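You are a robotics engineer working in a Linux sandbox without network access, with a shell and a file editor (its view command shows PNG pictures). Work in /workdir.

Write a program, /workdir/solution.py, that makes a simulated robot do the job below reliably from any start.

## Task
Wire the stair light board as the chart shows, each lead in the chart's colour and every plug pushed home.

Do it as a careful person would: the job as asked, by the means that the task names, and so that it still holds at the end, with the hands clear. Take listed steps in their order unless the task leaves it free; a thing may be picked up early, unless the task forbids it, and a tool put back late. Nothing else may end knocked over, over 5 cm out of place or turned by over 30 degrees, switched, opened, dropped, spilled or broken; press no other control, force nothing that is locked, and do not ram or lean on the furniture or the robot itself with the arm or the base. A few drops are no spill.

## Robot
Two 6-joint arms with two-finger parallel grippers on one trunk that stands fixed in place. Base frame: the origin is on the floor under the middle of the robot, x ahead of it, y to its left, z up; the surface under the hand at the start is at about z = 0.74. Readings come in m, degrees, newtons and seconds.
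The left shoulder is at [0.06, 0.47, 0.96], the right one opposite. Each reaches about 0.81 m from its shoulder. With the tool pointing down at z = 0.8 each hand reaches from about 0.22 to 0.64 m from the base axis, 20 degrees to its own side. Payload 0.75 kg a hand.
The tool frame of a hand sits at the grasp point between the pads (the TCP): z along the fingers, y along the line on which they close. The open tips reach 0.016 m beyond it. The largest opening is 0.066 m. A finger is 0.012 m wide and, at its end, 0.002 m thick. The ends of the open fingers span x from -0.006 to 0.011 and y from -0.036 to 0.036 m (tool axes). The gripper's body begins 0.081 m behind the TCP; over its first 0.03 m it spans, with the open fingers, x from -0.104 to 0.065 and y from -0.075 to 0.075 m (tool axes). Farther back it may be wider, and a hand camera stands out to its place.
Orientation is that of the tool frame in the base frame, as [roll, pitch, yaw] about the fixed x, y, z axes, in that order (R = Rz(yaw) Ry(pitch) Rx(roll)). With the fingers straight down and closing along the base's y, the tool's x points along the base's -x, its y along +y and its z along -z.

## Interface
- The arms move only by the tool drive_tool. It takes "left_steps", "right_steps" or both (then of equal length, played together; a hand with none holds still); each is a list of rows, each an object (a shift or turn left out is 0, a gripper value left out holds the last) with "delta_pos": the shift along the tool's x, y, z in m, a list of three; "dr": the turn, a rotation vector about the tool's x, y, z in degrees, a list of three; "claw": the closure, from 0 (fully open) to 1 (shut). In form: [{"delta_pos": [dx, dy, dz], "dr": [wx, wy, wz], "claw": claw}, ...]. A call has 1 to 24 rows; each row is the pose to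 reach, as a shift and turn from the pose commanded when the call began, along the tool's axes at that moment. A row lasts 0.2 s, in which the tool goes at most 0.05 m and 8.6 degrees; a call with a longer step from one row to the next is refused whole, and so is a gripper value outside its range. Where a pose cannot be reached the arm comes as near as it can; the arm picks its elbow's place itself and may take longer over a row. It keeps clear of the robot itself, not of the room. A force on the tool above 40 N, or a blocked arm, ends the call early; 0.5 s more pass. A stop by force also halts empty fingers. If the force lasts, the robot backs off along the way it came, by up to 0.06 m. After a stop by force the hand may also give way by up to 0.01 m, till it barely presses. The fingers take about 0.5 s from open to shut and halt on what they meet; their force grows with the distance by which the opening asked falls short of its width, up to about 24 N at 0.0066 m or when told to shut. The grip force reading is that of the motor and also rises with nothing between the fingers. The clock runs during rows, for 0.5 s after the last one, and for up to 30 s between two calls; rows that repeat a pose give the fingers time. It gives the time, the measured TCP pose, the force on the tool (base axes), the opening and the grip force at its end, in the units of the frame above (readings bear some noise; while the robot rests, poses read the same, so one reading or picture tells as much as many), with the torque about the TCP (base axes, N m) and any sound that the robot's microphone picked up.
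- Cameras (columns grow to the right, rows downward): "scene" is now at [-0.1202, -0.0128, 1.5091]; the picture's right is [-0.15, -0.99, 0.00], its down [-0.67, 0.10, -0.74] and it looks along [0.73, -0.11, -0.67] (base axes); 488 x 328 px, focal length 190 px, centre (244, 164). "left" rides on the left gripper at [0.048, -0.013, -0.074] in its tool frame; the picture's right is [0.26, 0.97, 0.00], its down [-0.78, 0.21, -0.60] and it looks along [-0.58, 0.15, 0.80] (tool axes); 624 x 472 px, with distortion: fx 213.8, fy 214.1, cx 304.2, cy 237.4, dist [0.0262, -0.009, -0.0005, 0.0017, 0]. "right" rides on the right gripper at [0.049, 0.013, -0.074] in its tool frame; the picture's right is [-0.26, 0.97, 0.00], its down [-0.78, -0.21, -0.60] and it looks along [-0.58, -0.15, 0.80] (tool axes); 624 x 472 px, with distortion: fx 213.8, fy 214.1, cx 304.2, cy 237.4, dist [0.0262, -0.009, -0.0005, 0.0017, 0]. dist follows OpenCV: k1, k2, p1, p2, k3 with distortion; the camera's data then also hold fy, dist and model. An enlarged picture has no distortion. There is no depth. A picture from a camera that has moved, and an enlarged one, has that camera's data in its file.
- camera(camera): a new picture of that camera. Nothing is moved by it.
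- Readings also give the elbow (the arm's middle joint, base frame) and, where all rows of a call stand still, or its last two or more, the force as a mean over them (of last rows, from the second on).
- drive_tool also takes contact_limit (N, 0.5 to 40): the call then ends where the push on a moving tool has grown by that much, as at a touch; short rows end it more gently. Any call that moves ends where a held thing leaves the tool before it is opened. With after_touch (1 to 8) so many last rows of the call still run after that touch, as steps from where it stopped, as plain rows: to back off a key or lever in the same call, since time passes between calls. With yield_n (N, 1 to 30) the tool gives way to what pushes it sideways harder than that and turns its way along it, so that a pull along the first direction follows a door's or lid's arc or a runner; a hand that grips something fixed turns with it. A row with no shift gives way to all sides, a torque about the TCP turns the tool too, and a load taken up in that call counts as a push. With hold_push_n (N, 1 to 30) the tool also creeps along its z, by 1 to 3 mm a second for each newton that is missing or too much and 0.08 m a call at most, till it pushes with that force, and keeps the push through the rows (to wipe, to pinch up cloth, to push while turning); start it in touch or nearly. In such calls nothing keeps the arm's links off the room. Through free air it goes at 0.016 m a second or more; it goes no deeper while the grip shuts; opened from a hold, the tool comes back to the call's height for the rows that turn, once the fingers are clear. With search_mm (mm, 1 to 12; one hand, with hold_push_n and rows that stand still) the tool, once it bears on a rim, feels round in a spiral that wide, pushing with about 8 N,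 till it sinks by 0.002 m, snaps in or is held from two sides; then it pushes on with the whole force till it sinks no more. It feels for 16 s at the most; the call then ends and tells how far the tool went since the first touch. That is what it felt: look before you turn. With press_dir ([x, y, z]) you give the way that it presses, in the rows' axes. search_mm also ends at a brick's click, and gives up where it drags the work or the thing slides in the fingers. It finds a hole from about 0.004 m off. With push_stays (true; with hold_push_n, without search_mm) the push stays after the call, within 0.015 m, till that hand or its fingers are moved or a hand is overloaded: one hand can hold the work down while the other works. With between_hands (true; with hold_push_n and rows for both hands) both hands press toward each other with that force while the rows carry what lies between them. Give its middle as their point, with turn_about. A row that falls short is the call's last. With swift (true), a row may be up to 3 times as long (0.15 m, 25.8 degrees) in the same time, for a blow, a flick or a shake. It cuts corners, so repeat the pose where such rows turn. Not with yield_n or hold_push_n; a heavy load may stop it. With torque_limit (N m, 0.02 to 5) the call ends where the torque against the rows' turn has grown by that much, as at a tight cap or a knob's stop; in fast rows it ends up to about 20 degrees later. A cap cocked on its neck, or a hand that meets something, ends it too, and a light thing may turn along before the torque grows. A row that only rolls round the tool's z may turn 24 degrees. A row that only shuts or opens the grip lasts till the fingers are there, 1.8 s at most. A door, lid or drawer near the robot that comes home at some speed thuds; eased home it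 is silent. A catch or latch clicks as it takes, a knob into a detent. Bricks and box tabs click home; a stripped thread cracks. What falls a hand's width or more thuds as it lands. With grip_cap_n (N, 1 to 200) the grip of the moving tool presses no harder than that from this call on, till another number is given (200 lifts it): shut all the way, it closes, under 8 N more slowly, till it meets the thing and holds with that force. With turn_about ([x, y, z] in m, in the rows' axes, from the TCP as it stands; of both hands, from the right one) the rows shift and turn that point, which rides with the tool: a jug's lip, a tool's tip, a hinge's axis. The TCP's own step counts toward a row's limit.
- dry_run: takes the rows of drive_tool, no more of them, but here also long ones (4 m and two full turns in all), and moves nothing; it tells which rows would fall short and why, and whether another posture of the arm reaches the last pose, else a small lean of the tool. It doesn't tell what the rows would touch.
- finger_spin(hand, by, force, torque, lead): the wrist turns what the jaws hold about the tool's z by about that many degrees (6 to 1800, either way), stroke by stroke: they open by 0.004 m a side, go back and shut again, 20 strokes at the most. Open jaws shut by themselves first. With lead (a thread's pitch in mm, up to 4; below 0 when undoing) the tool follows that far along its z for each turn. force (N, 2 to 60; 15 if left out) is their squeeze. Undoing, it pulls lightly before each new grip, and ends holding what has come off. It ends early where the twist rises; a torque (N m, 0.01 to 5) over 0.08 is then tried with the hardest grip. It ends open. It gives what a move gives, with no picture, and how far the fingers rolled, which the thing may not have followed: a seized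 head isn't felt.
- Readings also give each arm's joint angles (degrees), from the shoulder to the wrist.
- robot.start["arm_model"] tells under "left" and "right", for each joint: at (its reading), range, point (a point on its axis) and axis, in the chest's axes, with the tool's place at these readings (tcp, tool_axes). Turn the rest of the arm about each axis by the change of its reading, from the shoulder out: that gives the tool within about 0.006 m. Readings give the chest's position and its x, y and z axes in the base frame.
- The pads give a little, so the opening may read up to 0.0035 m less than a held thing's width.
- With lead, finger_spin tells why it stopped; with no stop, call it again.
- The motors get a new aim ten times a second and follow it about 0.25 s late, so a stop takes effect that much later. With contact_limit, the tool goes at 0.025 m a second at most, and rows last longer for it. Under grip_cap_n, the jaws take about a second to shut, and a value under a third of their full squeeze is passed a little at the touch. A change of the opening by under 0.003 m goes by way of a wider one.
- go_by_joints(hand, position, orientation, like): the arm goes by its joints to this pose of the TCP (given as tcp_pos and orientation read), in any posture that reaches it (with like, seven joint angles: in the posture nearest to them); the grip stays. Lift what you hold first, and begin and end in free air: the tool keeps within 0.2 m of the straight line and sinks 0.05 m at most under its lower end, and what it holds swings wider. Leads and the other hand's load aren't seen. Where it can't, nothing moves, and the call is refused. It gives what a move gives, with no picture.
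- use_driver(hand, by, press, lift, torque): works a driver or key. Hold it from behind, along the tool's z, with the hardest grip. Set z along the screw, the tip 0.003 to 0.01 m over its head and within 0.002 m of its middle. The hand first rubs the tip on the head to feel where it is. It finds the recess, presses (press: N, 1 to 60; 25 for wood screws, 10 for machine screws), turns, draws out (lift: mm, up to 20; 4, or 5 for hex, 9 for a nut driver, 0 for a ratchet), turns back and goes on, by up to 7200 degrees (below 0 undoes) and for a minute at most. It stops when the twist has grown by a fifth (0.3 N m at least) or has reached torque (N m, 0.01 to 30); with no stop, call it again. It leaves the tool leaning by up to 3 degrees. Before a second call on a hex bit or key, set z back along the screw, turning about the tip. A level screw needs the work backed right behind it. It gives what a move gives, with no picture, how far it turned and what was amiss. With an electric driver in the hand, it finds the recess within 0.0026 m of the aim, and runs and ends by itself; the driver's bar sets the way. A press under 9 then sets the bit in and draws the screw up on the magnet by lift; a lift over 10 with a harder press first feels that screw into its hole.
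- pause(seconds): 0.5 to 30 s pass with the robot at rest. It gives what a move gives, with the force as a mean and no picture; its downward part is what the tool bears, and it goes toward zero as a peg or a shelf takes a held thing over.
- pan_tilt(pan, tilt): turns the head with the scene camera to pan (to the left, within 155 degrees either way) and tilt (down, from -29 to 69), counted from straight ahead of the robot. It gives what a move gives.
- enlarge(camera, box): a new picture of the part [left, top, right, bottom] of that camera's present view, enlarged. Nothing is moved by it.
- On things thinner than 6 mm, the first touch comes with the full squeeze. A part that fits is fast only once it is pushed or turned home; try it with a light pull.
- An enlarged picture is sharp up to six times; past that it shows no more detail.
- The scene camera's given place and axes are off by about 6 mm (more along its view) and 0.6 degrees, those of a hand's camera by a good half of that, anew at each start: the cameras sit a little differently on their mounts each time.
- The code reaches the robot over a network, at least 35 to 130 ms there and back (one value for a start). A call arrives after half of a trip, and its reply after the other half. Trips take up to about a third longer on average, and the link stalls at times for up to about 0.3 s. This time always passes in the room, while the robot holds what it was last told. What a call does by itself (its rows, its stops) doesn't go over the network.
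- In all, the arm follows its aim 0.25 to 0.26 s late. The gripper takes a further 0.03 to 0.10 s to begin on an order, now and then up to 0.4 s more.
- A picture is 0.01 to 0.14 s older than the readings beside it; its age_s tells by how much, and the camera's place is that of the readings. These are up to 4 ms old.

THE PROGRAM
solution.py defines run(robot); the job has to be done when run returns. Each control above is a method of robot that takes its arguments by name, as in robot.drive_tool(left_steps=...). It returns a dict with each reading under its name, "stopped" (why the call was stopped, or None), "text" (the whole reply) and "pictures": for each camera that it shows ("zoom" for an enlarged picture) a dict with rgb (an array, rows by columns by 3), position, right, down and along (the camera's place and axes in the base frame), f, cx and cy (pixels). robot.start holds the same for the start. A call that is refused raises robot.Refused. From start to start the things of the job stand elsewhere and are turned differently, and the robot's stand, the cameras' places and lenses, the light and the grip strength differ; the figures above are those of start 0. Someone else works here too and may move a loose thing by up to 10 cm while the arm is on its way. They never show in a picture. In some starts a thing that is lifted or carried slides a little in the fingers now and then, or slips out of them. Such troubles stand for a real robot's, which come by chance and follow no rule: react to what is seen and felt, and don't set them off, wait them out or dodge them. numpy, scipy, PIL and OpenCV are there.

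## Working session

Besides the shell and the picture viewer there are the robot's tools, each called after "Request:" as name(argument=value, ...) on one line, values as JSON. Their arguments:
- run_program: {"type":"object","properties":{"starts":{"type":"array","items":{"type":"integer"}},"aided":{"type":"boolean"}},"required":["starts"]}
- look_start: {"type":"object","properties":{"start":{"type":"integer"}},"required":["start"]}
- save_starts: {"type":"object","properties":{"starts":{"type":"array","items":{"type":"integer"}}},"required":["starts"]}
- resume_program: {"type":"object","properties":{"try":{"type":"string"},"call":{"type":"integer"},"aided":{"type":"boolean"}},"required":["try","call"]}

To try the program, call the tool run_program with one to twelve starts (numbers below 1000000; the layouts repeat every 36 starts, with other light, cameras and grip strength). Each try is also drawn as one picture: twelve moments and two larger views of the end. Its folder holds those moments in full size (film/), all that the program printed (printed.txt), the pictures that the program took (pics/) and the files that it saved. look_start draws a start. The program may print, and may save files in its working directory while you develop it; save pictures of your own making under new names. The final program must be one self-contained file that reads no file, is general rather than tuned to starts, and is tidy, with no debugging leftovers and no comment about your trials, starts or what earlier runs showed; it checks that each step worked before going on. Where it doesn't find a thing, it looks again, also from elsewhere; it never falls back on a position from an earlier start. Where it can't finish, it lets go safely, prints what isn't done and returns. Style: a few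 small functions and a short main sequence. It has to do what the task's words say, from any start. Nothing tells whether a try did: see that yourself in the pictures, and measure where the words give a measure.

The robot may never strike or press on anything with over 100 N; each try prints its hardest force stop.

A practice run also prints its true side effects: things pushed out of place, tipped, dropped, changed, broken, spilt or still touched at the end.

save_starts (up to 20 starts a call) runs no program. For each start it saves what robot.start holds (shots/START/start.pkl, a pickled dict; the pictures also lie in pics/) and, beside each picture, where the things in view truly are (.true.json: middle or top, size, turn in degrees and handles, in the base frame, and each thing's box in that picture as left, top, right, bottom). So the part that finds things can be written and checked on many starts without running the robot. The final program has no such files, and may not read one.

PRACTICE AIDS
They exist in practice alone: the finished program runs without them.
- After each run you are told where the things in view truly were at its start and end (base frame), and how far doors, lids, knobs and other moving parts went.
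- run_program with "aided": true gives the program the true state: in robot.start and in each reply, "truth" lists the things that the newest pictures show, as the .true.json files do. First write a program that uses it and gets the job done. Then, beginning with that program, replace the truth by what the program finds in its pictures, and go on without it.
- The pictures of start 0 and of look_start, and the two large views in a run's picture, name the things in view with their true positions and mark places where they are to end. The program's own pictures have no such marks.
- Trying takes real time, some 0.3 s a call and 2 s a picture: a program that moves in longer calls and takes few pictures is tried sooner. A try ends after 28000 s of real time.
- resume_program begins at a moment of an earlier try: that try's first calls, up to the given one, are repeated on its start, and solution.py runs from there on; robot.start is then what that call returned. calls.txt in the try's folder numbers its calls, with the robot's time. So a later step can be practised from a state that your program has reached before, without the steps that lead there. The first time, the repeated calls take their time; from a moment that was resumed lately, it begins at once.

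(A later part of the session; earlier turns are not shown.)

```bash
cd /workdir; cat src/f_work.py src/g_main.py
```

```text
# ---------------------------------------------------------------- picking up and carrying


def column(hand, q):
    """The joint angles that lift the hand straight up from these, over all that stands on the table."""
    pose = forward(hand, q)
    x, y, z = apply(pose, PAD)
    return [joints_near(hand, q, pose[:3, :3], PAD, np.array([x, y, max(z, height)])) for height in (0.88, 0.98)]


def joints_for(hand, q, pose):
    return joints_near(hand, q, pose[:3, :3], PAD, apply(pose, PAD))


def backed_off(pose, distance):
    return shifted(pose, -distance * pose[:3, 2])


def go_to(arm, goal):
    """Bring the hand to these joint angles: up, across and down."""
    arm.travel([*column(arm.hand, arm.joints()), *column(arm.hand, goal)[::-1], goal], 0.045)


def park(arm):
    """Rise and go to the parking place by the joints, which also makes the command exact again after a stop."""
    for _ in range(3):
        with suppress(Trouble):
            if apply(arm.pose(), PAD)[2] < 0.95:
                arm.travel(column(arm.hand, arm.joints()), 0.045)
            if not np.allclose(arm.command + arm.offsets, PARKED):
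                arm.swing(PARKED)


def search(rig, scene, centres):
    """Look for loose plugs from above these places, with the hands' cameras."""
    obstacles = scene.obstacles(Plug(np.zeros(3), UP))
    for arm, centre in itertools.product(rig.arms.values(), centres):
        toward = bearing(arm.hand, centre)
        pose = hand_pose(np.r_[centre[:2], 1.02] - 0.06 * level(toward), toward, 0.3)
        q = joints_for(arm.hand, np.clip(inverse(arm.hand, pose), JOINT_LOW + 0.1, JOINT_HIGH - 0.1), pose)
        reached = forward(arm.hand, q)
        if norm(reached[:3, 3] - pose[:3, 3]) < 0.02 and crowding(arm.hand, reached, obstacles) < 1:
            go_to(arm, inverse(arm.hand, backed_off(reached, 0.01)))
            add_loose(arm.look(centre, 0.2), scene)
            park(arm)


def hover(arm, scene, plug, grasp):
    scene.trying = (arm.hand, grasp.q)
    pose = backed_off(grasp_pose(scene, plug, grasp.across, grasp.angle)[0], 0.03)
    go_to(arm, joints_for(arm.hand, grasp.q, pose))


def rest_height(way):
    """How high over its floor the middle of a plug is that lies flat or, held up by its cable, on its front."""
    return RADIUS * norm(way[:2]) + BODY / 2 * abs(way[2])


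def see_standing(arm, scene, colour, place):
    """A plug in its socket, as the hand's camera shows it, and the gap between the two."""
    hole = np.r_[place[:2], scene.board[2, 3]]
    view = arm.look(hole + BODY / 2 * UP, 0.036)
    hole, rim = fit_socket(view, hole, 0.003)

    def prior(fit):
        return [*(fit.middle + BODY / 2 * fit.way - hole)[:2] / 0.0003, *fit.way[:2] / 0.03]

    fit, share = max((fit_plug(view, colour, Plug(hole + (BODY / 2 + gap) * UP, -UP), prior)
                      for gap in (0, 0.004, 0.008)), key=lambda result: result[1])
    note('standing', mm(hole - place)[:2], round(rim, 2), round(share, 2), 'gap', mm((fit.middle - hole)[2] - BODY / 2), truth_gap(arm.rig, fit))
    if min(share, rim) < 0.45:
        raise Trouble(f'the {colour} plug was not made out in its socket')
    return fit, (fit.middle - hole)[2] - BODY / 2


def locate(arm, scene, colour, plug):
    """A plug on the table or in a socket, as the hand's camera shows it; None if it is not there."""
    if stands(plug):
        return see_standing(arm, scene, colour, plug.middle)[0]
    view = arm.look(plug.middle, 0.036)
    floor = plug.middle[2] - rest_height(plug.way)

    def prior(fit):
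        return 2 * np.arcsinh([(fit.middle[2] - floor - rest_height(fit.way)) / 0.0015, max(0, fit.way[2]) / 0.03])

    fit, share = fit_plug(view, colour, plug, prior)
    if share < 0.93:
        seen = [other for other in loose_plugs(view, scene, colour) if norm(other.middle - plug.middle) < 0.025]
        ways = [(guess, unit(sign * level(azimuth_of(guess.way)) - dip * UP))
                for guess in (fit, *seen) for sign in (1, -1) for dip in (0, 0.3, 0.6)]
        guesses = [Plug(view.on_level(view.project(guess.middle), floor + rest_height(way)), way) for guess, way in ways]
        fit, share = max([(fit, share)] + [fit_plug(view, colour, guess, prior) for guess in guesses],
                         key=lambda result: result[1])
    note('locate', mm(fit.middle - plug.middle), fit.way.round(2), round(share, 2), truth_gap(arm.rig, fit))
    return fit if share > 0.55 else None


def bar_the_way(arm, scene, plug, grasp):
    """A plug that is elsewhere each time is rolling about: set the fingers down in its path, so that it stops."""
    note('BAR THE WAY')
    pose = grasp_pose(scene, plug, grasp.across, grasp.angle)[0]
    arm.settle(pose[:3, :3], PAD, apply(pose, PAD), 0.003, 0.002)
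    arm.rig.call('pause', seconds=25)


def check_hold(arm):
    if not 0.008 < arm.reading('width') < 0.0135:
        raise Trouble(f'the {arm.hand} hand does not hold the plug')


def close_on(arm, scene, plug, grasp):
    """Close in on a plug from a hover and grip it."""
    pose = grasp_pose(scene, plug, grasp.across, grasp.angle)[0]
    arm.settle(pose[:3, :3], PAD, apply(backed_off(pose, 0.014), PAD), 0.002, 0.004)
    arm.settle(pose[:3, :3], PAD, apply(pose, PAD), 0.0015, 0.0012)
    miss = apply(arm.pose(), PAD) - apply(pose, PAD)
    note('at grasp', mm([miss @ plug.way, miss @ pose[:3, 1], miss @ grasp.across]))
    if abs(miss @ plug.way) > 0.0045 or abs(miss @ pose[:3, 1]) > 0.003 or miss @ grasp.across < -0.003:
        raise Trouble('the fingers did not get round the plug')
    arm.grip(0)
    held = plug.moved(inv(arm.pose()))
    arm.held, arm.freshly_held = Plug(held.middle * [1, 0, 1], unit(held.way * [1, 0, 1])), True
    note('gripped', arm.reading('width'), told(arm.held))
    check_hold(arm)


def pick_up(arm, scene, colour, plan, anchor=None):
    """Look at the plan's plug from near by, choose the grasp anew and take the plug."""
    plug, pick = plan.plug, plan.pick
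    arm.grip(GAP)
    for leave_to_change in (10, 10, 0.25):
        hover(arm, scene, plug, pick)
        found = locate(arm, scene, colour, plug)
        if not found:
            if len(scene.setbacks) > 1:
                bar_the_way(arm, scene, plug, pick)
            raise Trouble(f'the {colour} plug is not where it was seen')
        plug, before = found, pick
        scene.loose = [(c, plug if c == colour and norm(p.middle - plug.middle) < 0.025 else p) for c, p in scene.loose]
        options = [grasp._replace(cost=grasp.cost + 0.5 * (norm(grasp.q - before.q) > 0.1))
                   for grasp in picks(scene, arm.hand, plug, scene.obstacles(plug), ANY_ANGLE)
                   if norm(grasp.q - before.q) < leave_to_change]
        pick = (pair_up(scene, plug, options, plan.socket, [plan.seat], anchor) if plan.seat
                else best(Plan(grasp.cost, plug, grasp) for grasp in options)).pick
        if not pick:
            raise Trouble(f'the fingers cannot get at the {colour} plug')
        if norm(pick.q - before.q) < 0.25:
            return close_on(arm, scene, plug, pick)


def carry(arm, goal, places, turned, pace):
    """Take the pads through some places, the hand having made these parts of its turn to the goal's axes."""
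    here, path = arm.joints(), []
    for place, part in zip(places, turned):
        q = here + part * (goal - here)
        path.append(joints_near(arm.hand, q, forward(arm.hand, q)[:3, :3], PAD, place))
    arm.travel(path, pace)


def draw_clear(arm, scene, colour):
    """A cable that lies against the board may be caught under its edge: draw it away before lifting it."""
    held = arm.held.moved(arm.pose())
    cable = np.array([plug.middle - back * plug.way for plug in scene.lying(colour) if side_by_side(plug, held)
                      for back in np.linspace(0.03, 0.12, 10)]).reshape(-1, 3)
    against = np.all(np.abs(apply(inv(scene.board), cable)[:, :2]) < BOARD_HALF + 0.012, axis=1)
    if held.middle[2] < BOARD_Z - 0.01 and against.any():
        away = np.sign(apply(inv(scene.board), held.middle)[0]) * scene.board[:3, 0]
        note('DRAW CLEAR')
        carry(arm, arm.joints(), apply(arm.pose(), PAD) + 0.025 * UP + np.outer([0.015, 0.08, 0.16], away), [0] * 3, 0.02)


def over_socket(arm, scene, plan):
    """Where the pads are when the pin is a little over the socket."""
    return scene.socket(plan.socket) + 0.022 * UP + forward(arm.hand, plan.seat.q)[:3, :3] @ (PAD - arm.held.tip)


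def lay_out(arm, scene, plan):
    """Lift the lead clear, let its hanging plug come to rest and touch down, and lay it out toward the socket."""
    start, end = apply(arm.pose(), PAD), over_socket(arm, scene, plan)
    spot = touch_down(scene, plan.socket, plan.seat, plan.trail)
    lifted, high = (np.r_[place[:2], 1.125] for place in (start, spot))
    carry(arm, plan.seat.q, [(start + lifted) / 2, lifted, (lifted + high) / 2, high], [0, 0, 0.5, 1], 0.035)
    arm.rig.call('pause', seconds=4.5)
    check_hold(arm)
    note('hang', hang(arm, scene, plan))
    parts = np.linspace(0, 1, 7)[:, None]
    carry(arm, plan.seat.q, spot + (end - spot) * parts ** [1, 1, 1.5], np.ones(len(parts)), 0.022)


def carry_low(arm, scene, goal, end, anchor):
    """Carry a plug to a place over the things on the board, as high as its cable allows."""
    places = np.linspace(apply(arm.pose(), PAD), end, 5)
    spans = norm((places - scene.socket(anchor))[:, :2], axis=1) if anchor else 0
    places[:, 2] = scene.board[2, 3] + np.clip(0.03 + np.sqrt(np.maximum(0.135 ** 2 - spans ** 2, 0)), 0.065, 0.11)
    carry(arm, goal, [*places, end], [0, 0.15, 0.4, 0.7, 1, 1], 0.025)


def let_go(arm):
    arm.relax()
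    arm.grip(GAP)
    arm.held = None
    arm.travel([joints_for(arm.hand, arm.joints(), backed_off(arm.pose(), 0.05))], 0.025)


def put_down(arm, scene, wire):
    """Lower the held plug onto a free place where it can be picked up well."""
    plan = plan_rest(scene, arm, wire)
    note('PUT DOWN', told_plan(scene, plan))
    if plan.pick:
        pose = grasp_pose(scene, plan.plug, plan.pick.across, plan.pick.angle)[0]
        lowest = min(apply(pose, arm.held.tip)[2] - 0.002, apply(pose, arm.held.middle)[2] - RADIUS)
        place = apply(pose, PAD) + max(0.001, scene.floor(plan.plug.middle) + 0.001 - lowest) * UP
        carry_low(arm, scene, plan.pick.q, place + 0.01 * UP, scene.anchor(wire))
        arm.settle(pose[:3, :3], PAD, place, 0.01, 0.002)


# ---------------------------------------------------------------- plugging in

def pivot_of(held):
    """The point of a held plug's axis that lies between the pads."""
    return held.middle + ((PAD - held.middle) @ held.way) * held.way


def swivelled(held, way, slide=0.0):
    pivot = pivot_of(held)
    return Plug(pivot + ((held.middle - pivot) @ held.way + slide) * way, way)


def fit_held(sights, tool, guesses, play):
    """The best fit, from these guesses, of a plug that can slide and turn between the pads; and its shares."""
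    def fit_from(guess):
        def prior(fit):
            held = fit.moved(inv(tool))
            return [held.middle[1] / 0.001, held.way[1] / 0.02, np.cross(guess.way, held.way)[1] / play,
                    np.cross(guess.way, held.middle - guess.middle)[1] / (0.0006 * len(sights))]

        fit, shares = fit_outline(sights, guess.moved(tool), prior, 0.004)
        return fit.moved(inv(tool)), shares

    return max(map(fit_from, guesses), key=lambda result: sum(result[1]))


def see_held(arm, colour, hole, *guesses):
    """Measure how the plug sits between the fingers; gives the socket's place as the same picture has it.

    The hand's own camera hardly shows how far the plug has turned, so the other hand looks on from the side.
    """
    check_hold(arm)
    plug = arm.held.moved(arm.pose())
    view, side = (eye.look([plug.middle - 0.025 * plug.way, plug.tip, hole], 0.012) for eye in (arm, arm.other))
    (seen, rim), (beside, side_rim) = fit_socket(view, hole), fit_socket(side, hole, 0.007)
    hole, tool = seen if rim > 0.3 else hole, arm.pose_in(view)
    sights = [sight_of_held(each, colour, tool) for each in (view, side.at(shifted(side.pose, hole - beside)))]
    likely = [swivelled(guess, guess.way, slide) for guess in (arm.held, *guesses) for slide in (0, 0.004, -0.004)]
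    slipped = [swivelled(arm.held, about(1, angle) @ UP, slide)
               for slide in (0.004, -0.003, -0.01) for angle in np.radians(range(25, 131, 15))]
    play = 0.012 if arm.freshly_held else 0.04
    for starts in (likely, slipped) if side_rim > 0.55 else ():
        held, shares = fit_held(sights, tool, starts, 0.1)
        note('side', told(held), np.round(shares, 2), round(side_rim, 2), mm(hole - beside))
        if min(shares) > 0.45 and sum(shares) > 1.25:
            likely, play = [held], 0.012
            break
    held, (share,) = fit_held(sights[:1], tool, likely, play)
    if share < 0.6:
        other, (better,) = fit_held(sights[:1], tool, slipped, 0.06)
        note('wide', told(held), round(share, 2), '->', told(other), round(better, 2))
        held, share = (other, better) if better > share + 0.2 else (held, share)
    note('held', told(held), [round(float(share), 2)], truth_gap(arm.rig, held.moved(tool)))
    if share < 0.45:
        raise Trouble(f'the {colour} plug was not made out between the fingers')
    arm.held, arm.freshly_held = held, False
    return hole if rim > 0.3 else None


def line_up(arm, colour, hole, axes):
    """Look at the pin and the socket together; gives the socket's place as the camera has it."""
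    arm.settle(axes, arm.held.tip, hole + 0.011 * UP, 0.005, 0.005)
    seen = see_held(arm, colour, hole)
    if seen is None:
        raise Trouble('the socket is not where it was seen')
    note('socket', mm(seen - hole), 'tip', mm(apply(arm.pose(), arm.held.tip) - seen))
    pivot = pivot_of(arm.held)
    if (not 0.025 < norm(arm.held.tip - pivot) < 0.042 or norm(pivot - PAD) > 0.008
            or angle_between(axes @ arm.held.way, -UP) > 1):
        raise Trouble(f'the {colour} plug has slipped in the fingers')
    return seen


def depth_in(arm, hole):
    return hole[2] - apply(arm.pose(), arm.held.tip)[2]


def off_centre(arm, hole):
    return norm((apply(arm.pose(), arm.held.tip) - hole)[:2])


def set_in(arm, hole, axes):
    """Lower the pin onto the socket's rim and slide it on the way it slants, so that it drops into the mouth."""
    ahead = unit((axes @ arm.held.way - 0.15 * axes[:, 2]) * [1, 1, 0])
    arm.settle(axes, arm.held.tip, hole - 0.0012 * ahead + 0.003 * UP, 0.0011, 0.003)
    note('over', mm(apply(arm.pose(), arm.held.tip) - hole), ahead.round(1))
    for along in (-0.0012, 0, 0.0015):
        if depth_in(arm, hole) < 0.0025:
            arm.steer(axes, arm.held.tip, hole + along * ahead - 0.003 * UP, touching=True)
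            note('set in', mm(apply(arm.pose(), arm.held.tip) - hole), truth_gap(arm.rig, arm.held.moved(arm.pose())))


def stand_up(arm, hole, axes):
    """With the pin in the socket's mouth, let the plug pivot upright in a light grip."""
    pivot, pointing = pivot_of(arm.held), axes @ arm.held.way
    length, outward = norm(arm.held.tip - pivot), -unit(pointing * [1, 1, 0])
    slant = angle_between(pointing, -UP)
    arm.grip(0, force=7)
    for slant in np.linspace(slant, 0.04, 2 + int(slant / 0.13))[1:]:
        place = hole + (length - 0.0035) * (np.cos(slant) * UP + np.sin(slant) * outward)
        place[2] = min(place[2], apply(arm.pose(), pivot)[2] + 0.001)
        arm.steer(axes, pivot, place, touching=True)
    if (apply(arm.pose(), pivot) - place) @ outward > 0.002:
        arm.steer(axes, pivot, place, touching=True)
    arm.grip(0)
    note('vaulted', mm((apply(arm.pose(), pivot) - hole) @ outward))


def push_home(arm, hole):
    """Push the held plug straight down, harder and harder, till it snaps in."""
    pivot, axes = pivot_of(arm.held), arm.pose()[:3, :3]
    axes = turn(0.6 * np.cross(axes @ arm.held.way, -UP)) @ axes
    for force in (1, 4, 8, 11, 14, 17, 20, 23):
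        place = apply(arm.pose(), pivot)
        aside = (hole - place) * [1, 1, 0]
        place += aside * max(0, 1 - 0.0005 / max(norm(aside), 1e-6))
        arm.bear(axes, pivot, place - 0.0035 * UP, force)
        note('push', force, mm(apply(arm.pose(), pivot) - hole), mm(depth_in(arm, hole)), arm.reading('force'), truth_gap(arm.rig, arm.held.moved(arm.pose())))
        if arm.rig.snapped:
            arm.bear(axes, pivot, apply(arm.pose(), pivot) - 0.001 * UP, max(force, 12) + 3)
        grounded = apply(arm.pose(), FINGERS)[:, 2].min() < hole[2] + 0.0005
        if arm.rig.snapped or grounded or (force > 1 and depth_in(arm, hole) < 0.003):
            return


def draw_out(arm, most=14):
    """Draw the held plug straight up out of the socket, pulling harder and harder, up to this force."""
    pose = arm.pose()
    for force in range(2, most + 1, 3):
        with suppress(Trouble):
            arm.bear(pose[:3, :3], PAD, np.r_[apply(pose, PAD)[:2], apply(arm.pose(), PAD)[2] + 0.003], -force)
        note('pull', force, mm(arm.pose()[:3, 3] - pose[:3, 3]), arm.reading('force'))
        if arm.pose()[2, 3] > pose[2, 3] + 0.012:
            return
    raise Trouble('the plug does not come out')


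def finish(arm, scene, colour, socket, hole, tolerance):
    """Push a plug whose pin is in the socket home, let go and look at it; tells whether it was left there."""
    scene.standing.add(socket)
    arm.rig.snapped = False
    with suppress(Trouble):
        push_home(arm, hole)
    snapped = arm.rig.snapped
    if not snapped or depth_in(arm, hole) < PIN - 0.003:
        see_held(arm, colour, hole)
    note('pushed', snapped, mm(depth_in(arm, hole)))
    if depth_in(arm, hole) < 0.007:
        scene.standing.remove(socket)
        return False
    gap = 0 if snapped and depth_in(arm, hole) > PIN - 0.003 else PIN - depth_in(arm, hole)
    let_go(arm)
    with suppress(Trouble):
        gap = see_standing(arm, scene, colour, hole)[1]
    if gap < tolerance:
        scene.home.add(socket)
    return True


def plug_in(arm, scene, colour, plan):
    hole, axes = scene.socket(plan.socket), forward(arm.hand, plan.seat.q)[:3, :3]
    scene.trying = (arm.hand, plan.seat.q)
    for _ in range(4):
        hole = line_up(arm, colour, hole, axes)
        set_in(arm, hole, axes)
        if off_centre(arm, hole) < 0.004 and angle_between(axes @ arm.held.way, -UP) > 0.14:
            stand_up(arm, hole, axes)
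            way = unit((apply(inv(arm.pose()), hole - 0.004 * UP) - pivot_of(arm.held)) * [1, 0, 1])
            slanting, arm.held = arm.held, swivelled(arm.held, way, -0.002)
            see_held(arm, colour, hole, slanting)
        note('stood', mm(arm.held.moved(arm.pose()).tip - hole), np.degrees(angle_between(arm.held.moved(arm.pose()).way, -UP)).round())
        upright = angle_between(arm.pose()[:3, :3] @ arm.held.way, -UP) < 0.25
        if upright and off_centre(arm, hole) < 0.004 and finish(arm, scene, colour, plan.socket, hole, 0.001):
            return
        draw_out(arm)
    raise Trouble(f'the {colour} plug did not go into {plan.socket}')

# ---------------------------------------------------------------- the job

def fetch(rig, scene, wire, plan):
    """Move a plug that lies badly to a better place."""
    note('FETCH', told_plan(scene, plan))
    arm = rig.arms[plan.pick.hand]
    pick_up(arm, scene, wire.colour, plan)
    if not scene.anchor(wire):
        draw_clear(arm, scene, wire.colour)
    put_down(arm, scene, wire)
    let_go(arm)


def first_plug(rig, scene, wire):
    if not scene.lying(wire.colour):
        search(rig, scene, [np.array([0.48, scene.board[1, 3] + y, TABLE_Z]) for y in (0.35, 0, -0.35)])
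    plugs = scene.lying(wire.colour)
    plan = best(plan_first(scene, wire, lead) for lead in leads_of(plugs))
    note('PLAN', told_plan(scene, plan))
    if plan.cost > HOPELESS:
        plan = plan_any(scene, plugs)
        if not plan.pick:
            raise Trouble(f'no {wire.colour} lead is within reach')
        return fetch(rig, scene, wire, plan)
    scene.strangers[wire] = [plug for plug in plugs if not side_by_side(plug, plan.plug)]
    arm = rig.arms[plan.pick.hand]
    pick_up(arm, scene, wire.colour, plan)
    draw_clear(arm, scene, wire.colour)
    lay_out(arm, scene, plan)
    plug_in(arm, scene, wire.colour, plan)


def lay_again(rig, scene, wire, anchor):
    """Pull a lead's first plug again, to lay its other plug down better."""
    plan = plan_first(scene, wire, [scene.seated(anchor)])
    note('LAY AGAIN', told_plan(scene, plan))
    if not plan.pick:
        raise Trouble(f'the plug in {anchor} cannot be pulled')
    arm = rig.arms[plan.pick.hand]
    pick_up(arm, scene, wire.colour, plan)
    scene.home.remove(anchor)
    draw_out(arm, 50)
    arm.freshly_held = False
    scene.standing.remove(anchor)
    lay_out(arm, scene, plan)
    plug_in(arm, scene, wire.colour, plan)


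def free_end(scene, wire, anchor):
    """The loose plug of the lead that is plugged in here: it is near, it lies anew and it has no twin."""
    plugs = scene.lying(wire.colour)
    near = [plug for plug in plugs if norm(plug.middle - scene.socket(anchor)) < TETHER
            and all(norm(plug.middle - other.middle) > 0.008 for other in scene.strangers[wire])]
    return min(near, default=None, key=lambda plug: norm(plug.middle - scene.socket(anchor))
               + 0.1 * sum(side_by_side(plug, other) for other in plugs))


def second_plug(rig, scene, wire, anchor):
    if not free_end(scene, wire, anchor):
        search(rig, scene, [scene.socket(anchor)])
    plug = free_end(scene, wire, anchor)
    note('LANDED', plug and (mm(plug.moved(inv(scene.board)).middle), mm(norm(plug.middle - scene.socket(anchor))), np.degrees(azimuth_of(plug.moved(inv(scene.board)).way)).round()))
    way_out = plan_any(scene, [plug] if plug else [])
    if way_out.cost > RISKY + 5 * scene.layings or len(scene.setbacks) > 3:
        scene.setbacks, scene.layings = [], scene.layings + 1
        return lay_again(rig, scene, wire, anchor)
    plan = plan_into(scene, plug, openings(scene, set(wire.ends) - {anchor}), scene.obstacles(plug), anchor)
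    note('PLAN', told_plan(scene, plan))
    if plan.cost > HOPELESS or plan.pick.cost > max(RISKY, way_out.cost + 5):
        return fetch(rig, scene, wire, way_out)
    arm = rig.arms[plan.pick.hand]
    pick_up(arm, scene, wire.colour, plan, anchor)
    carry_low(arm, scene, plan.seat.q, over_socket(arm, scene, plan), anchor)
    plug_in(arm, scene, wire.colour, plan)


def press(rig, scene, wire, socket):
    """Take hold of a plug that stands in its socket and push it home."""
    plan = plan_any(scene, [scene.seated(socket)])
    note('PRESS', told_plan(scene, plan))
    if not plan.pick:
        raise Trouble(f'the plug in {socket} cannot be reached')
    arm = rig.arms[plan.pick.hand]
    pick_up(arm, scene, wire.colour, plan)
    finish(arm, scene, wire.colour, socket, scene.socket(socket), 0.002)
    if socket not in scene.home:
        raise Trouble(f'the plug in {socket} did not go home')


def next_step(rig, scene, wire):
    half_in = [end for end in wire.ends if end in scene.standing and end not in scene.home]
    if half_in:
        press(rig, scene, wire, half_in[0])
    elif scene.anchor(wire):
        second_plug(rig, scene, wire, scene.anchor(wire))
    else:
        first_plug(rig, scene, wire)


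def withdraw(arm, scene, wire):
    """Get the hand empty and out of the way, whatever has happened."""
    if arm.held and arm.reading('width') > 0.002:
        with suppress(Trouble):
            draw_out(arm)
            put_down(arm, scene, wire)
    for _ in range(3):
        with suppress(Trouble):
            if arm.held:
                let_go(arm)
    park(arm)


def lay_wire(rig, scene, wire):
    """Work on one wire, looking the table over after each step, till both its plugs are home."""
    scene.setbacks, scene.layings = [], 0
    for _ in range(10):
        if scene.home.issuperset(wire.ends):
            return
        snap(rig, scene)
        try:
            next_step(rig, scene, wire)
        except (Trouble, ValueError, cv2.error) as trouble:
            print(f'{wire.colour} lead: {trouble}')
            note('TROUBLE', trouble if isinstance(trouble, Trouble) else traceback.format_exc())
            scene.setbacks.append(scene.trying)
        for arm in rig.arms.values():
            withdraw(arm, scene, wire)
        survey(rig, scene)


def set_up(rig):
    """Move the arms out of view, calibrate on the board, read the chart and find the leads."""
    for arm in rig.arms.values():
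        park(arm)
    board = calibrate(rig, find_board(rig))
    for arm in rig.arms.values():
        park(arm)
    scene = Scene(board, *read_chart(rig, board))
    survey(rig, scene)
    return scene


def run(robot):
    rig = Rig(robot)
    try:
        scene = set_up(rig)
    except Trouble as trouble:
        print(f'Nothing is wired: {trouble}.')
        return
    for wire in scene.wires * 2:
        lay_wire(rig, scene, wire)
    missing = [socket for socket in SOCKETS if socket not in scene.home]
    print(f'Not done: no plug is home in {", ".join(missing)}.' if missing else 'All the leads are plugged home.')
```

```bash
cd /workdir; cat src/d_scene.py src/e_plan.py
```

```text
# ---------------------------------------------------------------- the chart

EASY_REACH = 0.36
CHART_CORNERS = np.array([[-0.203, -0.137, 0], [0.203, -0.137, 0], [0.203, 0.157, 0], [-0.203, 0.157, 0]])


class Wire(NamedTuple):
    colour: str
    ends: tuple


def trace_wires(view, chart):
    """The coloured lines of the chart, each with the sockets that it joins."""
    step = 0.0007
    flat, places = view.flatten(chart, BOARD_HALF, step)
    columns, rows = np.round((SOCKET_POINTS - places[0, 0])[:, :2] / step).astype(int).T
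    wires = []
    for colour in COLOURS:
        drawn = cv2.morphologyEx(vivid(flat) * tends_to(flat, colour), cv2.MORPH_CLOSE, disc(0.006 / step))
        lines = cv2.connectedComponents(drawn)[1][rows, columns]
        wires += [Wire(colour, tuple(name for name, line in zip(SOCKETS, lines) if line == label))
                  for label in set(lines) - {0}]
    return wires


def urgency(board, wire):
    """Wires at the board's sides can wait; of the others, those that are hard to reach go in first."""
    middle = np.mean([SOCKETS[end] for end in wire.ends], axis=0)
    return abs(middle[0]) < 0.1, abs(apply(board, middle)[0] - EASY_REACH)


def read_chart(rig, board):
    """The wires to be laid, in their order, and the corners of the chart's sheet."""
    for behind, margin in itertools.product((0.3, 0.36, 0.24), (0.26, 0.36)):
        middle = np.array([board[0, 3] + behind, board[1, 3], 0.88])
        view = rig.overview(middle, margin)
        for yaw in np.radians([-90, -80, -100, -70, -110]):
            sight = sight_sockets(view, frame(middle, about(2, yaw) @ about(0, 1.12)), coloured_dots, 0.22)
            wires = trace_wires(view, sight[0]) if sight else []
            if len(wires) == len(SOCKETS) // 2 and all(len(wire.ends) == 2 for wire in wires):
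                eye = view.pose[:3, 3]
                rays = apply(sight[0], CHART_CORNERS) - eye
                wires.sort(key=lambda wire: urgency(board, wire), reverse=True)
                return wires, eye + rays * (TABLE_Z - eye[2]) / rays[:2, 2].mean()
    raise Trouble('the chart could not be read')


# ---------------------------------------------------------------- the table

# What stands on the board: middle, half size and height, with room to spare over the rockers.
SWITCHES = [((x, 0.071), (0.026, 0.023), 0.006) for x in (-0.13, 0.13)]
ROCKERS = [((x, 0.071), (0.009, 0.015), 0.018) for x in (-0.13, 0.13)]
FUSE, LAMP = ((-0.142, -0.09), (0.023, 0.011), 0.012), ((0.146, -0.088), (0.019, 0.019), 0.018)
STAND_EDGE, STAND_Z = 0.19, 0.835
CELL, MAP_CORNER, MAP_CELLS = 0.002, np.array([-0.1, -0.9]), np.array([600, 900])


def box_corners(middle, half, height):
    return np.array(list(itertools.product(*[(m - h, m + h) for m, h in zip(middle, half)], (0, height))))


def cells(points):
    return np.clip(np.round((points[..., :2] - MAP_CORNER) / CELL).astype(np.int32), 0, MAP_CELLS - 1)


def height_map(solids):
    """The heights over the table of solids, each given by its points, a margin and its top."""
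    heights = np.full(MAP_CELLS, TABLE_Z, np.float32)
    for points, margin, top in sorted(solids, key=lambda solid: solid[2]):
        hull = cv2.convexHull(np.ascontiguousarray(cells(np.array(points))[:, ::-1]))
        cv2.fillConvexPoly(heights, hull, float(top))
        cv2.polylines(heights, [hull], True, float(top), max(1, round(2 * margin / CELL)))
    return heights


def height_at(heights, points):
    return heights[tuple(np.moveaxis(cells(points), -1, 0))]


def cable_map(points):
    """The heights of cables, given by points on them, with their loops filled in."""
    heights = np.full(MAP_CELLS, TABLE_Z, np.float32)
    np.maximum.at(heights, tuple(cells(points).T), points[:, 2])
    return cv2.morphologyEx(cv2.dilate(heights, disc(0.01 / CELL)), cv2.MORPH_CLOSE, disc(0.04 / CELL))


class Obstacles(NamedTuple):
    """Height maps: of what the hand must not touch, of what it had better keep away from, and of the cables."""
    hard: np.ndarray
    soft: np.ndarray
    cables: np.ndarray


class Scene:
    """What is known of the table: the board, the chart, the plugs in their sockets and the loose ones."""

    def __init__(self, board, wires, chart):
        self.board, self.face, self.wires, self.chart = board, None, wires, chart
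        self.standing, self.home, self.loose = set(), set(), []
        self.cables = cable_map(np.zeros((0, 3)))
        self.strangers, self.trying, self.setbacks, self.layings = {}, (None, None), [], 0

    def without(self, plugs):
        """The scene as it will be when these loose plugs are gone."""
        scene = copy.copy(self)
        scene.loose = [(colour, plug) for colour, plug in self.loose if not any(plug is gone for gone in plugs)]
        return scene

    def socket(self, name):
        return apply(self.board, SOCKETS[name])

    def seated(self, name):
        return Plug(self.socket(name) + BODY / 2 * UP, -UP)

    def anchor(self, wire):
        """The end of a wire that is already plugged in, if there is one."""
        return next((end for end in wire.ends if end in self.home), None)

    def lying(self, colour):
        return [plug for its_colour, plug in self.loose if its_colour == colour]

    def floor(self, point):
        """The height of what a plug would lie on at this point."""
        local = apply(inv(self.board), point)[:2]
        return max((self.board[2, 3] + height for middle, half, height in (((0, 0), BOARD_HALF, 0), *SWITCHES)
                    if np.all(np.abs(local - middle) < half)), default=TABLE_Z)

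    def near_edge(self):
        """How near to the robot a plug may be laid: clear of the stand, and hardly before the board's front."""
        return max(STAND_EDGE + 0.07, self.board[0, 3] - BOARD_HALF[1] - 0.04)

    def obstacles(self, taken, also=()):
        """What is in the way of a hand that takes this plug; the sockets named besides count as filled."""
        face = self.board[2, 3]
        hard = [(apply(self.board, box_corners((0, 0), BOARD_HALF, 0)), 0.001, face),
                (box_corners((STAND_EDGE - 0.2, 0), (0.2, 1), 0), 0.005, STAND_Z + 0.012 * stands(taken))]
        hard += [(apply(self.board, box_corners(*part)), 0.001, face + part[2])
                 for part in (*SWITCHES, *ROCKERS, FUSE, LAMP)]
        hard += [(edge, 0.025, edge[0][2] + 0.06) for edge in np.linspace(self.chart[:2], self.chart[:1:-1], 8)]
        filled = {name for name in (*self.standing, *also) if norm(self.seated(name).middle - taken.middle) > 0.011}
        hard += [([self.socket(name)] * 2, RADIUS + 0.002, face + 0.045) for name in filled]
        soft = [(points, margin + 0.01, top + 0.008 * (top > face)) for points, margin, top in hard]
        soft += [([self.socket(name)] * 2, 0.018, face + 0.085) for name in filled]
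        for wire in self.wires:
            ends = [self.socket(end) for end in wire.ends if end in filled]
            if len(ends) == 1 and not stands(taken):
                soft += [([ends[0], ends[0] + part * (taken.middle - ends[0])], 0.008, face + height)
                         for part, height in ((0.35, 0.085), (0.5, 0.06), (0.65, 0.035))]
        others = [plug for _, plug in self.loose if norm(plug.middle - taken.middle) > 0.011]
        lying = [([plug.middle - 0.018 * plug.way, plug.middle + 0.012 * plug.way], RADIUS, plug.middle[2] + RADIUS)
                 for plug in others]
        return Obstacles(height_map(hard + lying), height_map(soft + lying), self.cables)

    def lookalikes(self):
        """Coloured things that are no loose plugs, each by the points round it."""
        return ([self.chart] + [apply(self.board, box_corners(*part)) for part in (FUSE, LAMP)]
                + [self.socket(name) + box_corners((0, 0), (0.007, 0.007), 0.034) for name in self.standing])


def loose_plugs(view, scene, colour):
    """The plugs of a colour that lie in this picture: the thick parts of what has that colour."""
    mask = colour_mask(cv2.resize(view.rgb, None, fx=2, fy=2, interpolation=cv2.INTER_LINEAR), colour)
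    for points in scene.lookalikes():
        if apply(inv(view.pose), points)[:, 2].min() > 0.02:
            cv2.fillConvexPoly(mask, cv2.convexHull(np.round(2 * view.project(points)).astype(np.int32)), 0)
    mask = cv2.morphologyEx(mask, cv2.MORPH_CLOSE, disc(3))
    pixels = np.argwhere(mask)[:, ::-1]
    sizes = apply(inv(view.pose), view.on_level(pixels / 2 - 0.25, (TABLE_Z + BOARD_Z) / 2))[:, 2] / view.f / 2
    thick = np.zeros_like(mask)
    thick[mask > 0] = cv2.distanceTransform(mask, cv2.DIST_L2, 5)[mask > 0] * sizes > 0.0042
    count, labels = cv2.connectedComponents(thick)
    plugs = []
    for label in range(1, count):
        pixels = np.argwhere(labels == label)[:, ::-1] / 2 - 0.25
        floor = scene.floor(view.on_level(pixels.mean(axis=0), scene.board[2, 3] + RADIUS))
        points = view.on_level(pixels, floor + RADIUS)
        middle = points.mean(axis=0)
        way = np.linalg.eigh((points - middle).T @ (points - middle))[1][:, 2]
        ends = view.project(middle + np.array([-1, 1])[:, None, None] * np.linspace(0.019, 0.03, 12)[:, None] * way)
        if 0.012 < np.ptp(points @ way) < 0.04 and view.shows(ends).all():
            behind, before = view.sample(2 * ends + 0.5, mask).mean(axis=1)
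            plugs.append(Plug(middle, way if behind >= before else -way))
    return plugs


def add_loose(view, scene):
    for colour in COLOURS:
        scene.loose += [(colour, plug) for plug in loose_plugs(view, scene, colour)
                        if all(norm(known.middle - plug.middle) > 0.011 for known in scene.lying(colour))]


def face_picture(view, board, margin=0.0, step=0.001):
    """The board's face, or what lies at its place, as if seen from straight above."""
    return cv2.GaussianBlur(view.flatten(board, BOARD_HALF + margin, step)[0].max(axis=2), (0, 0), 0.0015 / step)


def follow_board(view, scene):
    """The board's pose, from where the picture shows its face."""
    board = scene.board
    for margin, yaws in ((0.12, range(-24, 25, 3)), (0.008, np.arange(-2, 2.1, 0.25))):
        matches = []
        for yaw in np.radians(yaws):
            turned = board @ nudge([0, 0, 0, 0, 0, yaw])
            scores = cv2.matchTemplate(face_picture(view, turned, margin), scene.face, cv2.TM_CCOEFF_NORMED)
            _, score, _, (column, row) = cv2.minMaxLoc(scores)
            matches.append((score, turned @ nudge([column / 1000 - margin, row / 1000 - margin, 0, 0, 0, 0])))
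        score, board = max(matches, key=lambda match: match[0])
    moved = norm(apply(board, SOCKET_POINTS) - apply(scene.board, SOCKET_POINTS), axis=1).max()
    note('board', round(score, 2), mm(moved), 'MOVED' * bool(score > 0.4 and moved > 0.003))
    return board if score > 0.4 and moved > 0.003 else scene.board


def look_round(rig, scene):
    """The room over the board as the head and the two parked hands see it."""
    corners = apply(scene.board, box_corners((0, 0), (0.25, 0.19), 0.14))
    return [rig.overview(corners, 0), *(arm.look(corners, 0) for arm in rig.arms.values())]


def find_cables(views, board):
    """Map the cables that arch over the board: they rise from it where all the views have the same colour."""
    points = apply(board, np.stack(np.mgrid[-0.25:0.25:0.003, -0.19:0.19:0.003, 0.024:0.14:0.003], -1))
    pixels = [view.project(points).reshape(len(points), -1, 2) for view in views]
    found = []
    for colour in COLOURS:
        filled = np.all([view.sample(at, cable_mask(view, colour, board[:3, 3])) for view, at in zip(views, pixels)], 0)
        parts = ndimage.label(filled.reshape(points.shape[:3]), np.ones((3, 3, 3)))[0]
        found.append(points[np.isin(parts, np.setdiff1d(parts[..., 0], 0))])
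    return cable_map(np.concatenate(found))


def check_sockets(views, scene):
    """Note the sockets in which most of the views show a plug, and those over which they show the bare board."""
    for colour, ends in scene.wires:
        for end in ends:
            body = scene.socket(end) + np.outer(np.linspace(0.008, 0.028, 12), UP)
            seen = np.concatenate([view.sample(view.project(body)[None]) for view in views])
            if np.median(colour_mask(seen, colour).mean(axis=1)) > 0.8:
                scene.standing.add(end)
            elif np.median(((seen.max(axis=2) > 90) > vivid(seen)).mean(axis=1)) > 0.5:
                scene.standing.discard(end)
    scene.home &= scene.standing


def survey(rig, scene):
    """Look the table over: has the board moved, do the plugs still stand, and where do loose ones lie?"""
    views = [rig.overview(box_corners((0.5, y), (0.27, 0.27), 0) + TABLE_Z * UP, 0.01)
             for y in scene.board[1, 3] + np.array([0, 0.44, -0.44])]
    if scene.face is None:
        scene.face = face_picture(views[0], scene.board)
    scene.board = follow_board(views[0], scene)
    around = look_round(rig, scene)
    check_sockets(around, scene)
    if all(len(scene.standing.intersection(wire.ends)) != 1 for wire in scene.wires):
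        scene.cables = find_cables(around, scene.board)
    scene.loose = []
    for view in views:
        add_loose(view, scene)

# ---------------------------------------------------------------- planning

PAD, GAP = np.array([0.0025, 0, 0.0105]), 0.02
TETHER, LANDINGS = 0.22, (0.095, 0.12, 0.145)
RISKY, HOPELESS = 10, 25

# Where the free plug's pin hangs when a lead is held by its other plug.
HANG_AHEAD, HANG_DROP = 0.05, 0.215

ANY_ANGLE = range(50, 141, 10)


def block(x, y, z, step=0.01):
    """Points on the faces of a box."""
    ticks = [np.linspace(low, high, 2 + int((high - low) / step)) for low, high in (x, y, z)]
    points = np.stack(np.meshgrid(*ticks), -1).reshape(-1, 3)
    return points[np.any((points == points.min(axis=0)) | (points == points.max(axis=0)), axis=1)]


# The right hand with some room round it: fingers, rail, the two cameras and the body.
FINGERS = np.array([[x, side * y, 0.016 - t] for t in np.linspace(0, 0.09, 16) for side in (-1, 1)
                    for x in np.linspace(-0.006 - 0.14 * t, 0.011 + 0.12 * t, 4)
                    for y in (GAP / 2, GAP / 2 + 0.002 + 0.41 * t)])
HAND_POINTS = np.concatenate([
    FINGERS, block((-0.039, 0.039), (-0.079, 0.079), (-0.11, -0.077)),
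    block((0.035, 0.07), (-0.007, 0.033), (-0.1, -0.068)), block((-0.116, -0.03), (-0.029, 0.029), (-0.135, -0.09)),
    block((-0.045, 0.045), (-0.045, 0.045), (-0.245, -0.11), 0.02)])


class Grasp(NamedTuple):
    """How a hand takes a plug: the way that the fingers cross it and their angle to its pin."""
    cost: float
    hand: str
    across: np.ndarray
    angle: float
    q: np.ndarray


class Plan(NamedTuple):
    """A plug, how it is picked up, how it is held in its socket, and where the lead's other plug is laid."""
    cost: float
    plug: Plug = None
    pick: Grasp = None
    socket: str = None
    seat: Grasp = None
    trail: np.ndarray = None


def best(plans):
    return min(plans, key=lambda plan: plan.cost, default=Plan(np.inf))


def crowding(hand, pose, obstacles):
    """The cost of the hand's being at this pose among the things on the table."""
    points = apply(pose @ MIRROR[hand], HAND_POINTS) + 0.0015 * UP
    hard, soft, cables = (np.maximum(height_at(heights, points) - points[:, 2], 0) for heights in obstacles)
    return HOPELESS * (hard.max() > 0) + 200 * hard.max() + norm(soft) / 0.05 + min(norm(cables) / 0.015, 12)


def grasp_pose(scene, plug, across, angle):
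    """The tool's pose on a plug, a little behind its middle, and how far the floor keeps the pads off its axis."""
    across = unit(across - (across @ plug.way) * plug.way)
    z = np.cos(angle) * plug.way + np.sin(angle) * across
    x = np.sin(angle) * plug.way - np.cos(angle) * across
    axes = np.array([x, np.cross(z, x), z]).T
    pose = frame(plug.middle - 0.005 * plug.way - axes @ PAD, axes)
    floor = min(scene.floor(plug.middle), plug.middle[2] - RADIUS)
    lift = max(0, floor + 0.0005 - apply(pose, FINGERS)[:, 2].min()) / max(0.5, -across[2])
    return shifted(pose, -lift * across), lift


def grasps(scene, hand, plug, obstacles, choices):
    """Those of the choices, each a cost, a way across and an angle, that the hand can take."""
    found, sunk = [], max(0, scene.floor(plug.middle) + RADIUS - plug.middle[2]) * UP
    for cost, across, angle in choices:
        pose, lift = grasp_pose(scene, plug, across, angle)
        q = inverse(hand, pose)
        if leeway(q) > 4 and lift < 0.0055:
            cost += crowding(hand, shifted(pose, sunk), obstacles) + (lift / 0.0035) ** 4
            cost += (8 / leeway(q)) ** 2 + np.exp(-(q[4] / 0.15) ** 2)
            cost += sum(2 * np.exp(-norm(q - failed) ** 2 / 0.1) for by, failed in scene.setbacks if by == hand)
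            found += [Grasp(cost, hand, across, angle, q)] * bool(cost < HOPELESS)
    return found


def upright_grasps(scene, hand, plug, obstacles):
    """The grasps with which a hand can push on a standing plug; best along the arm, where it is stiff."""
    return grasps(scene, hand, plug, obstacles, [
        ((swing / 35) ** 2 + ((angle - 40) / 25) ** 2,
         level(bearing(hand, plug.middle) + np.radians(swing)), np.radians(angle))
        for swing in range(-75, 76, 15) for angle in range(30, 56, 5)])


def picks(scene, hand, plug, obstacles, angles=range(60, 111, 10)):
    """The grasps with which a hand can take a plug that lies, or one that stands in a socket."""
    if stands(plug):
        return upright_grasps(scene, hand, plug, obstacles)
    down = unit(plug.way[2] * plug.way - UP)
    return grasps(scene, hand, plug, obstacles, [
        ((roll / 16) ** 2, turn(np.radians(roll) * plug.way) @ down, np.radians(angle))
        for roll in (0, -8, 8, -16, 16) for angle in angles])


def heading(grasp):
    """The azimuth in which the cable leaves the hand, counted on through the turns of the wrist."""
    q = grasp.q
    rough = MIRROR[grasp.hand][1, 1] * (q[0] - q[5] - q[3] * np.cos(q[4]))
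    return rough + wrapped(azimuth_of(forward(grasp.hand, q)[:3, 1]) - np.pi / 2 - rough)


def pair_up(scene, plug, picks, socket, seats, anchor=None):
    """The pick and the seat that go best together: with little to tip, and no cable wound round the hand."""
    if not picks or not seats:
        return Plan(np.inf)
    tipping = np.abs(np.subtract.outer([g.angle for g in picks], [g.angle for g in seats]))
    costs = np.add.outer([g.cost for g in picks], [g.cost for g in seats])
    costs += (tipping / np.radians(30)) ** 2 + HOPELESS * (tipping > np.radians(51))
    if anchor:
        before, after = (azimuth_of(scene.socket(anchor) - end) for end in (plug.middle, scene.socket(socket)))
        first, last = (np.array([heading(g) for g in group]) for group in (picks, seats))
        wound = np.subtract.outer(wrapped(before - first) + first + wrapped(after - before), last)
        costs += np.minimum((wound / 2.2) ** 4, 8)
    i, j = np.unravel_index(costs.argmin(), costs.shape)
    return Plan(costs[i, j], plug, picks[i], socket, seats[j])


def openings(scene, sockets, also=()):
    """For each hand and each of the sockets, the grasps with which it could push a plug in there."""
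    return [(hand, socket, upright_grasps(scene, hand, scene.seated(socket), scene.obstacles(scene.seated(socket), also)))
            for hand in HANDS for socket in sockets]


def plan_into(scene, plug, openings, obstacles, anchor=None):
    """How a plug best goes through one of the openings."""
    options = {hand: picks(scene, hand, plug, obstacles) for hand in {hand for hand, _, seats in openings if seats}}
    return best(pair_up(scene, plug, options[hand], socket, seats, anchor) for hand, socket, seats in openings if seats)


def lying_at(scene, point, way):
    return Plug(np.r_[point[:2], scene.floor(point) + RADIUS], way)


def roughness(scene, plug, obstacles):
    """The cost of what stands or falls away round a place where a plug is to lie."""
    axes = np.array([plug.way, np.cross(UP, plug.way), UP])
    around = plug.middle + block((-0.03, 0.03), (-0.02, 0.02), (0, 0), 0.005) @ axes
    heights = np.maximum(height_at(obstacles.hard, around), height_at(obstacles.cables, around))
    steps = np.abs(heights - (plug.middle[2] - RADIUS))
    return np.mean(np.minimum(steps / 0.001, 15)) + HOPELESS * (plug.middle[0] < scene.near_edge())


def entanglement(scene, plug):
    """The cost of laying a plug down on or near the leads that lie on the table."""
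    leads = [other.middle - back * other.way for _, other in scene.loose for back in (0, 0.04, 0.08, 0.12)]
    return max((6 * np.exp(-(norm(point - plug.middle) / 0.045) ** 2) for point in leads), default=0)


def trails(scene, socket, other):
    """The cost of each way in which a lead may trail from its first socket, wherever about there its plug lands."""
    onward, ways = openings(scene, [other], [socket]), [level(np.radians(angle)) for angle in range(0, 360, 20)]
    others = np.maximum(scene.obstacles(scene.seated(socket)).soft, scene.cables)
    costs = np.zeros((len(ways), len(LANDINGS)))
    for (i, way), (j, distance) in itertools.product(enumerate(ways), enumerate(LANDINGS)):
        plug = lying_at(scene, scene.socket(socket) + distance * way, way)
        obstacles = scene.obstacles(plug, [socket])
        crossed = height_at(others, scene.socket(socket) + np.outer(np.linspace(0.02, distance + 0.05, 40), way))
        costs[i, j] = (roughness(scene, plug, obstacles) + entanglement(scene, plug)
                       + 200 * np.mean(np.maximum(crossed - BOARD_Z - 0.015, 0)))
        if costs[i, j] < HOPELESS:
            costs[i, j] += plan_into(scene, plug, onward, obstacles, socket).cost
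    costs = np.minimum(costs, HOPELESS) @ [0.25, 0.45, 0.3]
    return list(zip((costs + (np.roll(costs, 1) + np.roll(costs, -1)) / 2) / 4, ways))


def touch_down(scene, socket, seat, trail):
    """Where the pads are when the hanging plug of a lead that is to trail this way touches down."""
    landing = scene.socket(socket) + 0.145 * trail
    return np.r_[landing[:2], scene.floor(landing) + HANG_DROP] - HANG_AHEAD * seat.across


def forward_lean(plug, lead, seat):
    """How much a lead's loop will lean toward the robot; it keeps the bend with which it lay."""
    bend = sum(np.cross(plug.way, other.middle - plug.middle)[2] for other in lead)
    return max(0, np.sign(bend) * seat.across[1])


def plan_first(scene, wire, plugs):
    """How a lead with these plugs best goes into one of the wire's sockets, its other plug being laid down handy."""
    after = scene.without(plugs)
    options = {socket: trails(after, socket, other) for socket, other in itertools.permutations(wire.ends)}
    side = sum(SOCKETS[end][0] for end in wire.ends)

    def trail_for(socket, seat):
        def strain(way):
            reach = norm(touch_down(scene, socket, seat, way) - shoulder(seat.hand))
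            return (angle_between(way, seat.across) / 2) ** 6 + (max(0, reach - 0.68) / 0.025) ** 2

        return min(((cost + strain(way), way) for cost, way in options[socket]), key=lambda option: option[0])

    def rated(plug, socket, seat):
        far_hand = MIRROR[seat.hand][1, 1] * side < -0.01
        near_stand = scene.socket(socket)[0] < STAND_EDGE + 0.09
        return seat._replace(cost=seat.cost + trail_for(socket, seat)[0] + 3 * far_hand
                             + 6 * near_stand * forward_lean(plug, plugs, seat))

    choices = openings(after, wire.ends)
    plan = best(plan_into(scene, plug, [(hand, socket, [rated(plug, socket, seat) for seat in seats])
                                        for hand, socket, seats in choices], scene.obstacles(plug)) for plug in plugs)
    return plan._replace(trail=trail_for(plan.socket, plan.seat)[1]) if plan.seat else plan


def side_by_side(plug, other):
    return norm(other.middle - plug.middle) < 0.06


def leads_of(plugs):
    """The plugs in groups: those that lie side by side belong to one lead."""
    groups = {tuple(side_by_side(plug, other) for other in plugs) for plug in plugs}
    return [list(itertools.compress(plugs, group)) for group in groups]


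def plan_any(scene, plugs):
    """The easiest way to get hold of one of these plugs."""
    return best(Plan(grasp.cost, plug, grasp) for plug in plugs for hand in HANDS
                for grasp in picks(scene, hand, plug, scene.obstacles(plug), ANY_ANGLE))


def plan_rest(scene, arm, wire):
    """Where the held plug is best laid down, its cable toward its other end, to be taken up again for the wire."""
    anchor = scene.anchor(wire)
    centre = scene.socket(anchor) if anchor else apply(arm.pose(), PAD)
    onward = openings(scene, [end for end in wire.ends if end != anchor])
    held = angle_between(arm.held.way, UP)
    angles = [angle for angle in ANY_ANGLE if -6 < angle - np.degrees(held) < 45]
    plans = []
    for distance, way in itertools.product(LANDINGS, map(level, np.radians(range(0, 360, 20)))):
        plug = lying_at(scene, centre + distance * way, way)
        obstacles = scene.obstacles(plug)
        options = picks(scene, arm.hand, plug, obstacles, angles)
        if options:
            cost = roughness(scene, plug, obstacles)
            cost += min(plan_into(scene, plug, onward, obstacles, anchor).cost, HOPELESS)
            plans += [Plan(cost + grasp.cost + 4 * (grasp.angle - held) ** 2 + norm(grasp.q - arm.joints()), plug, grasp)
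                      for grasp in options]
    return best(plans)
```

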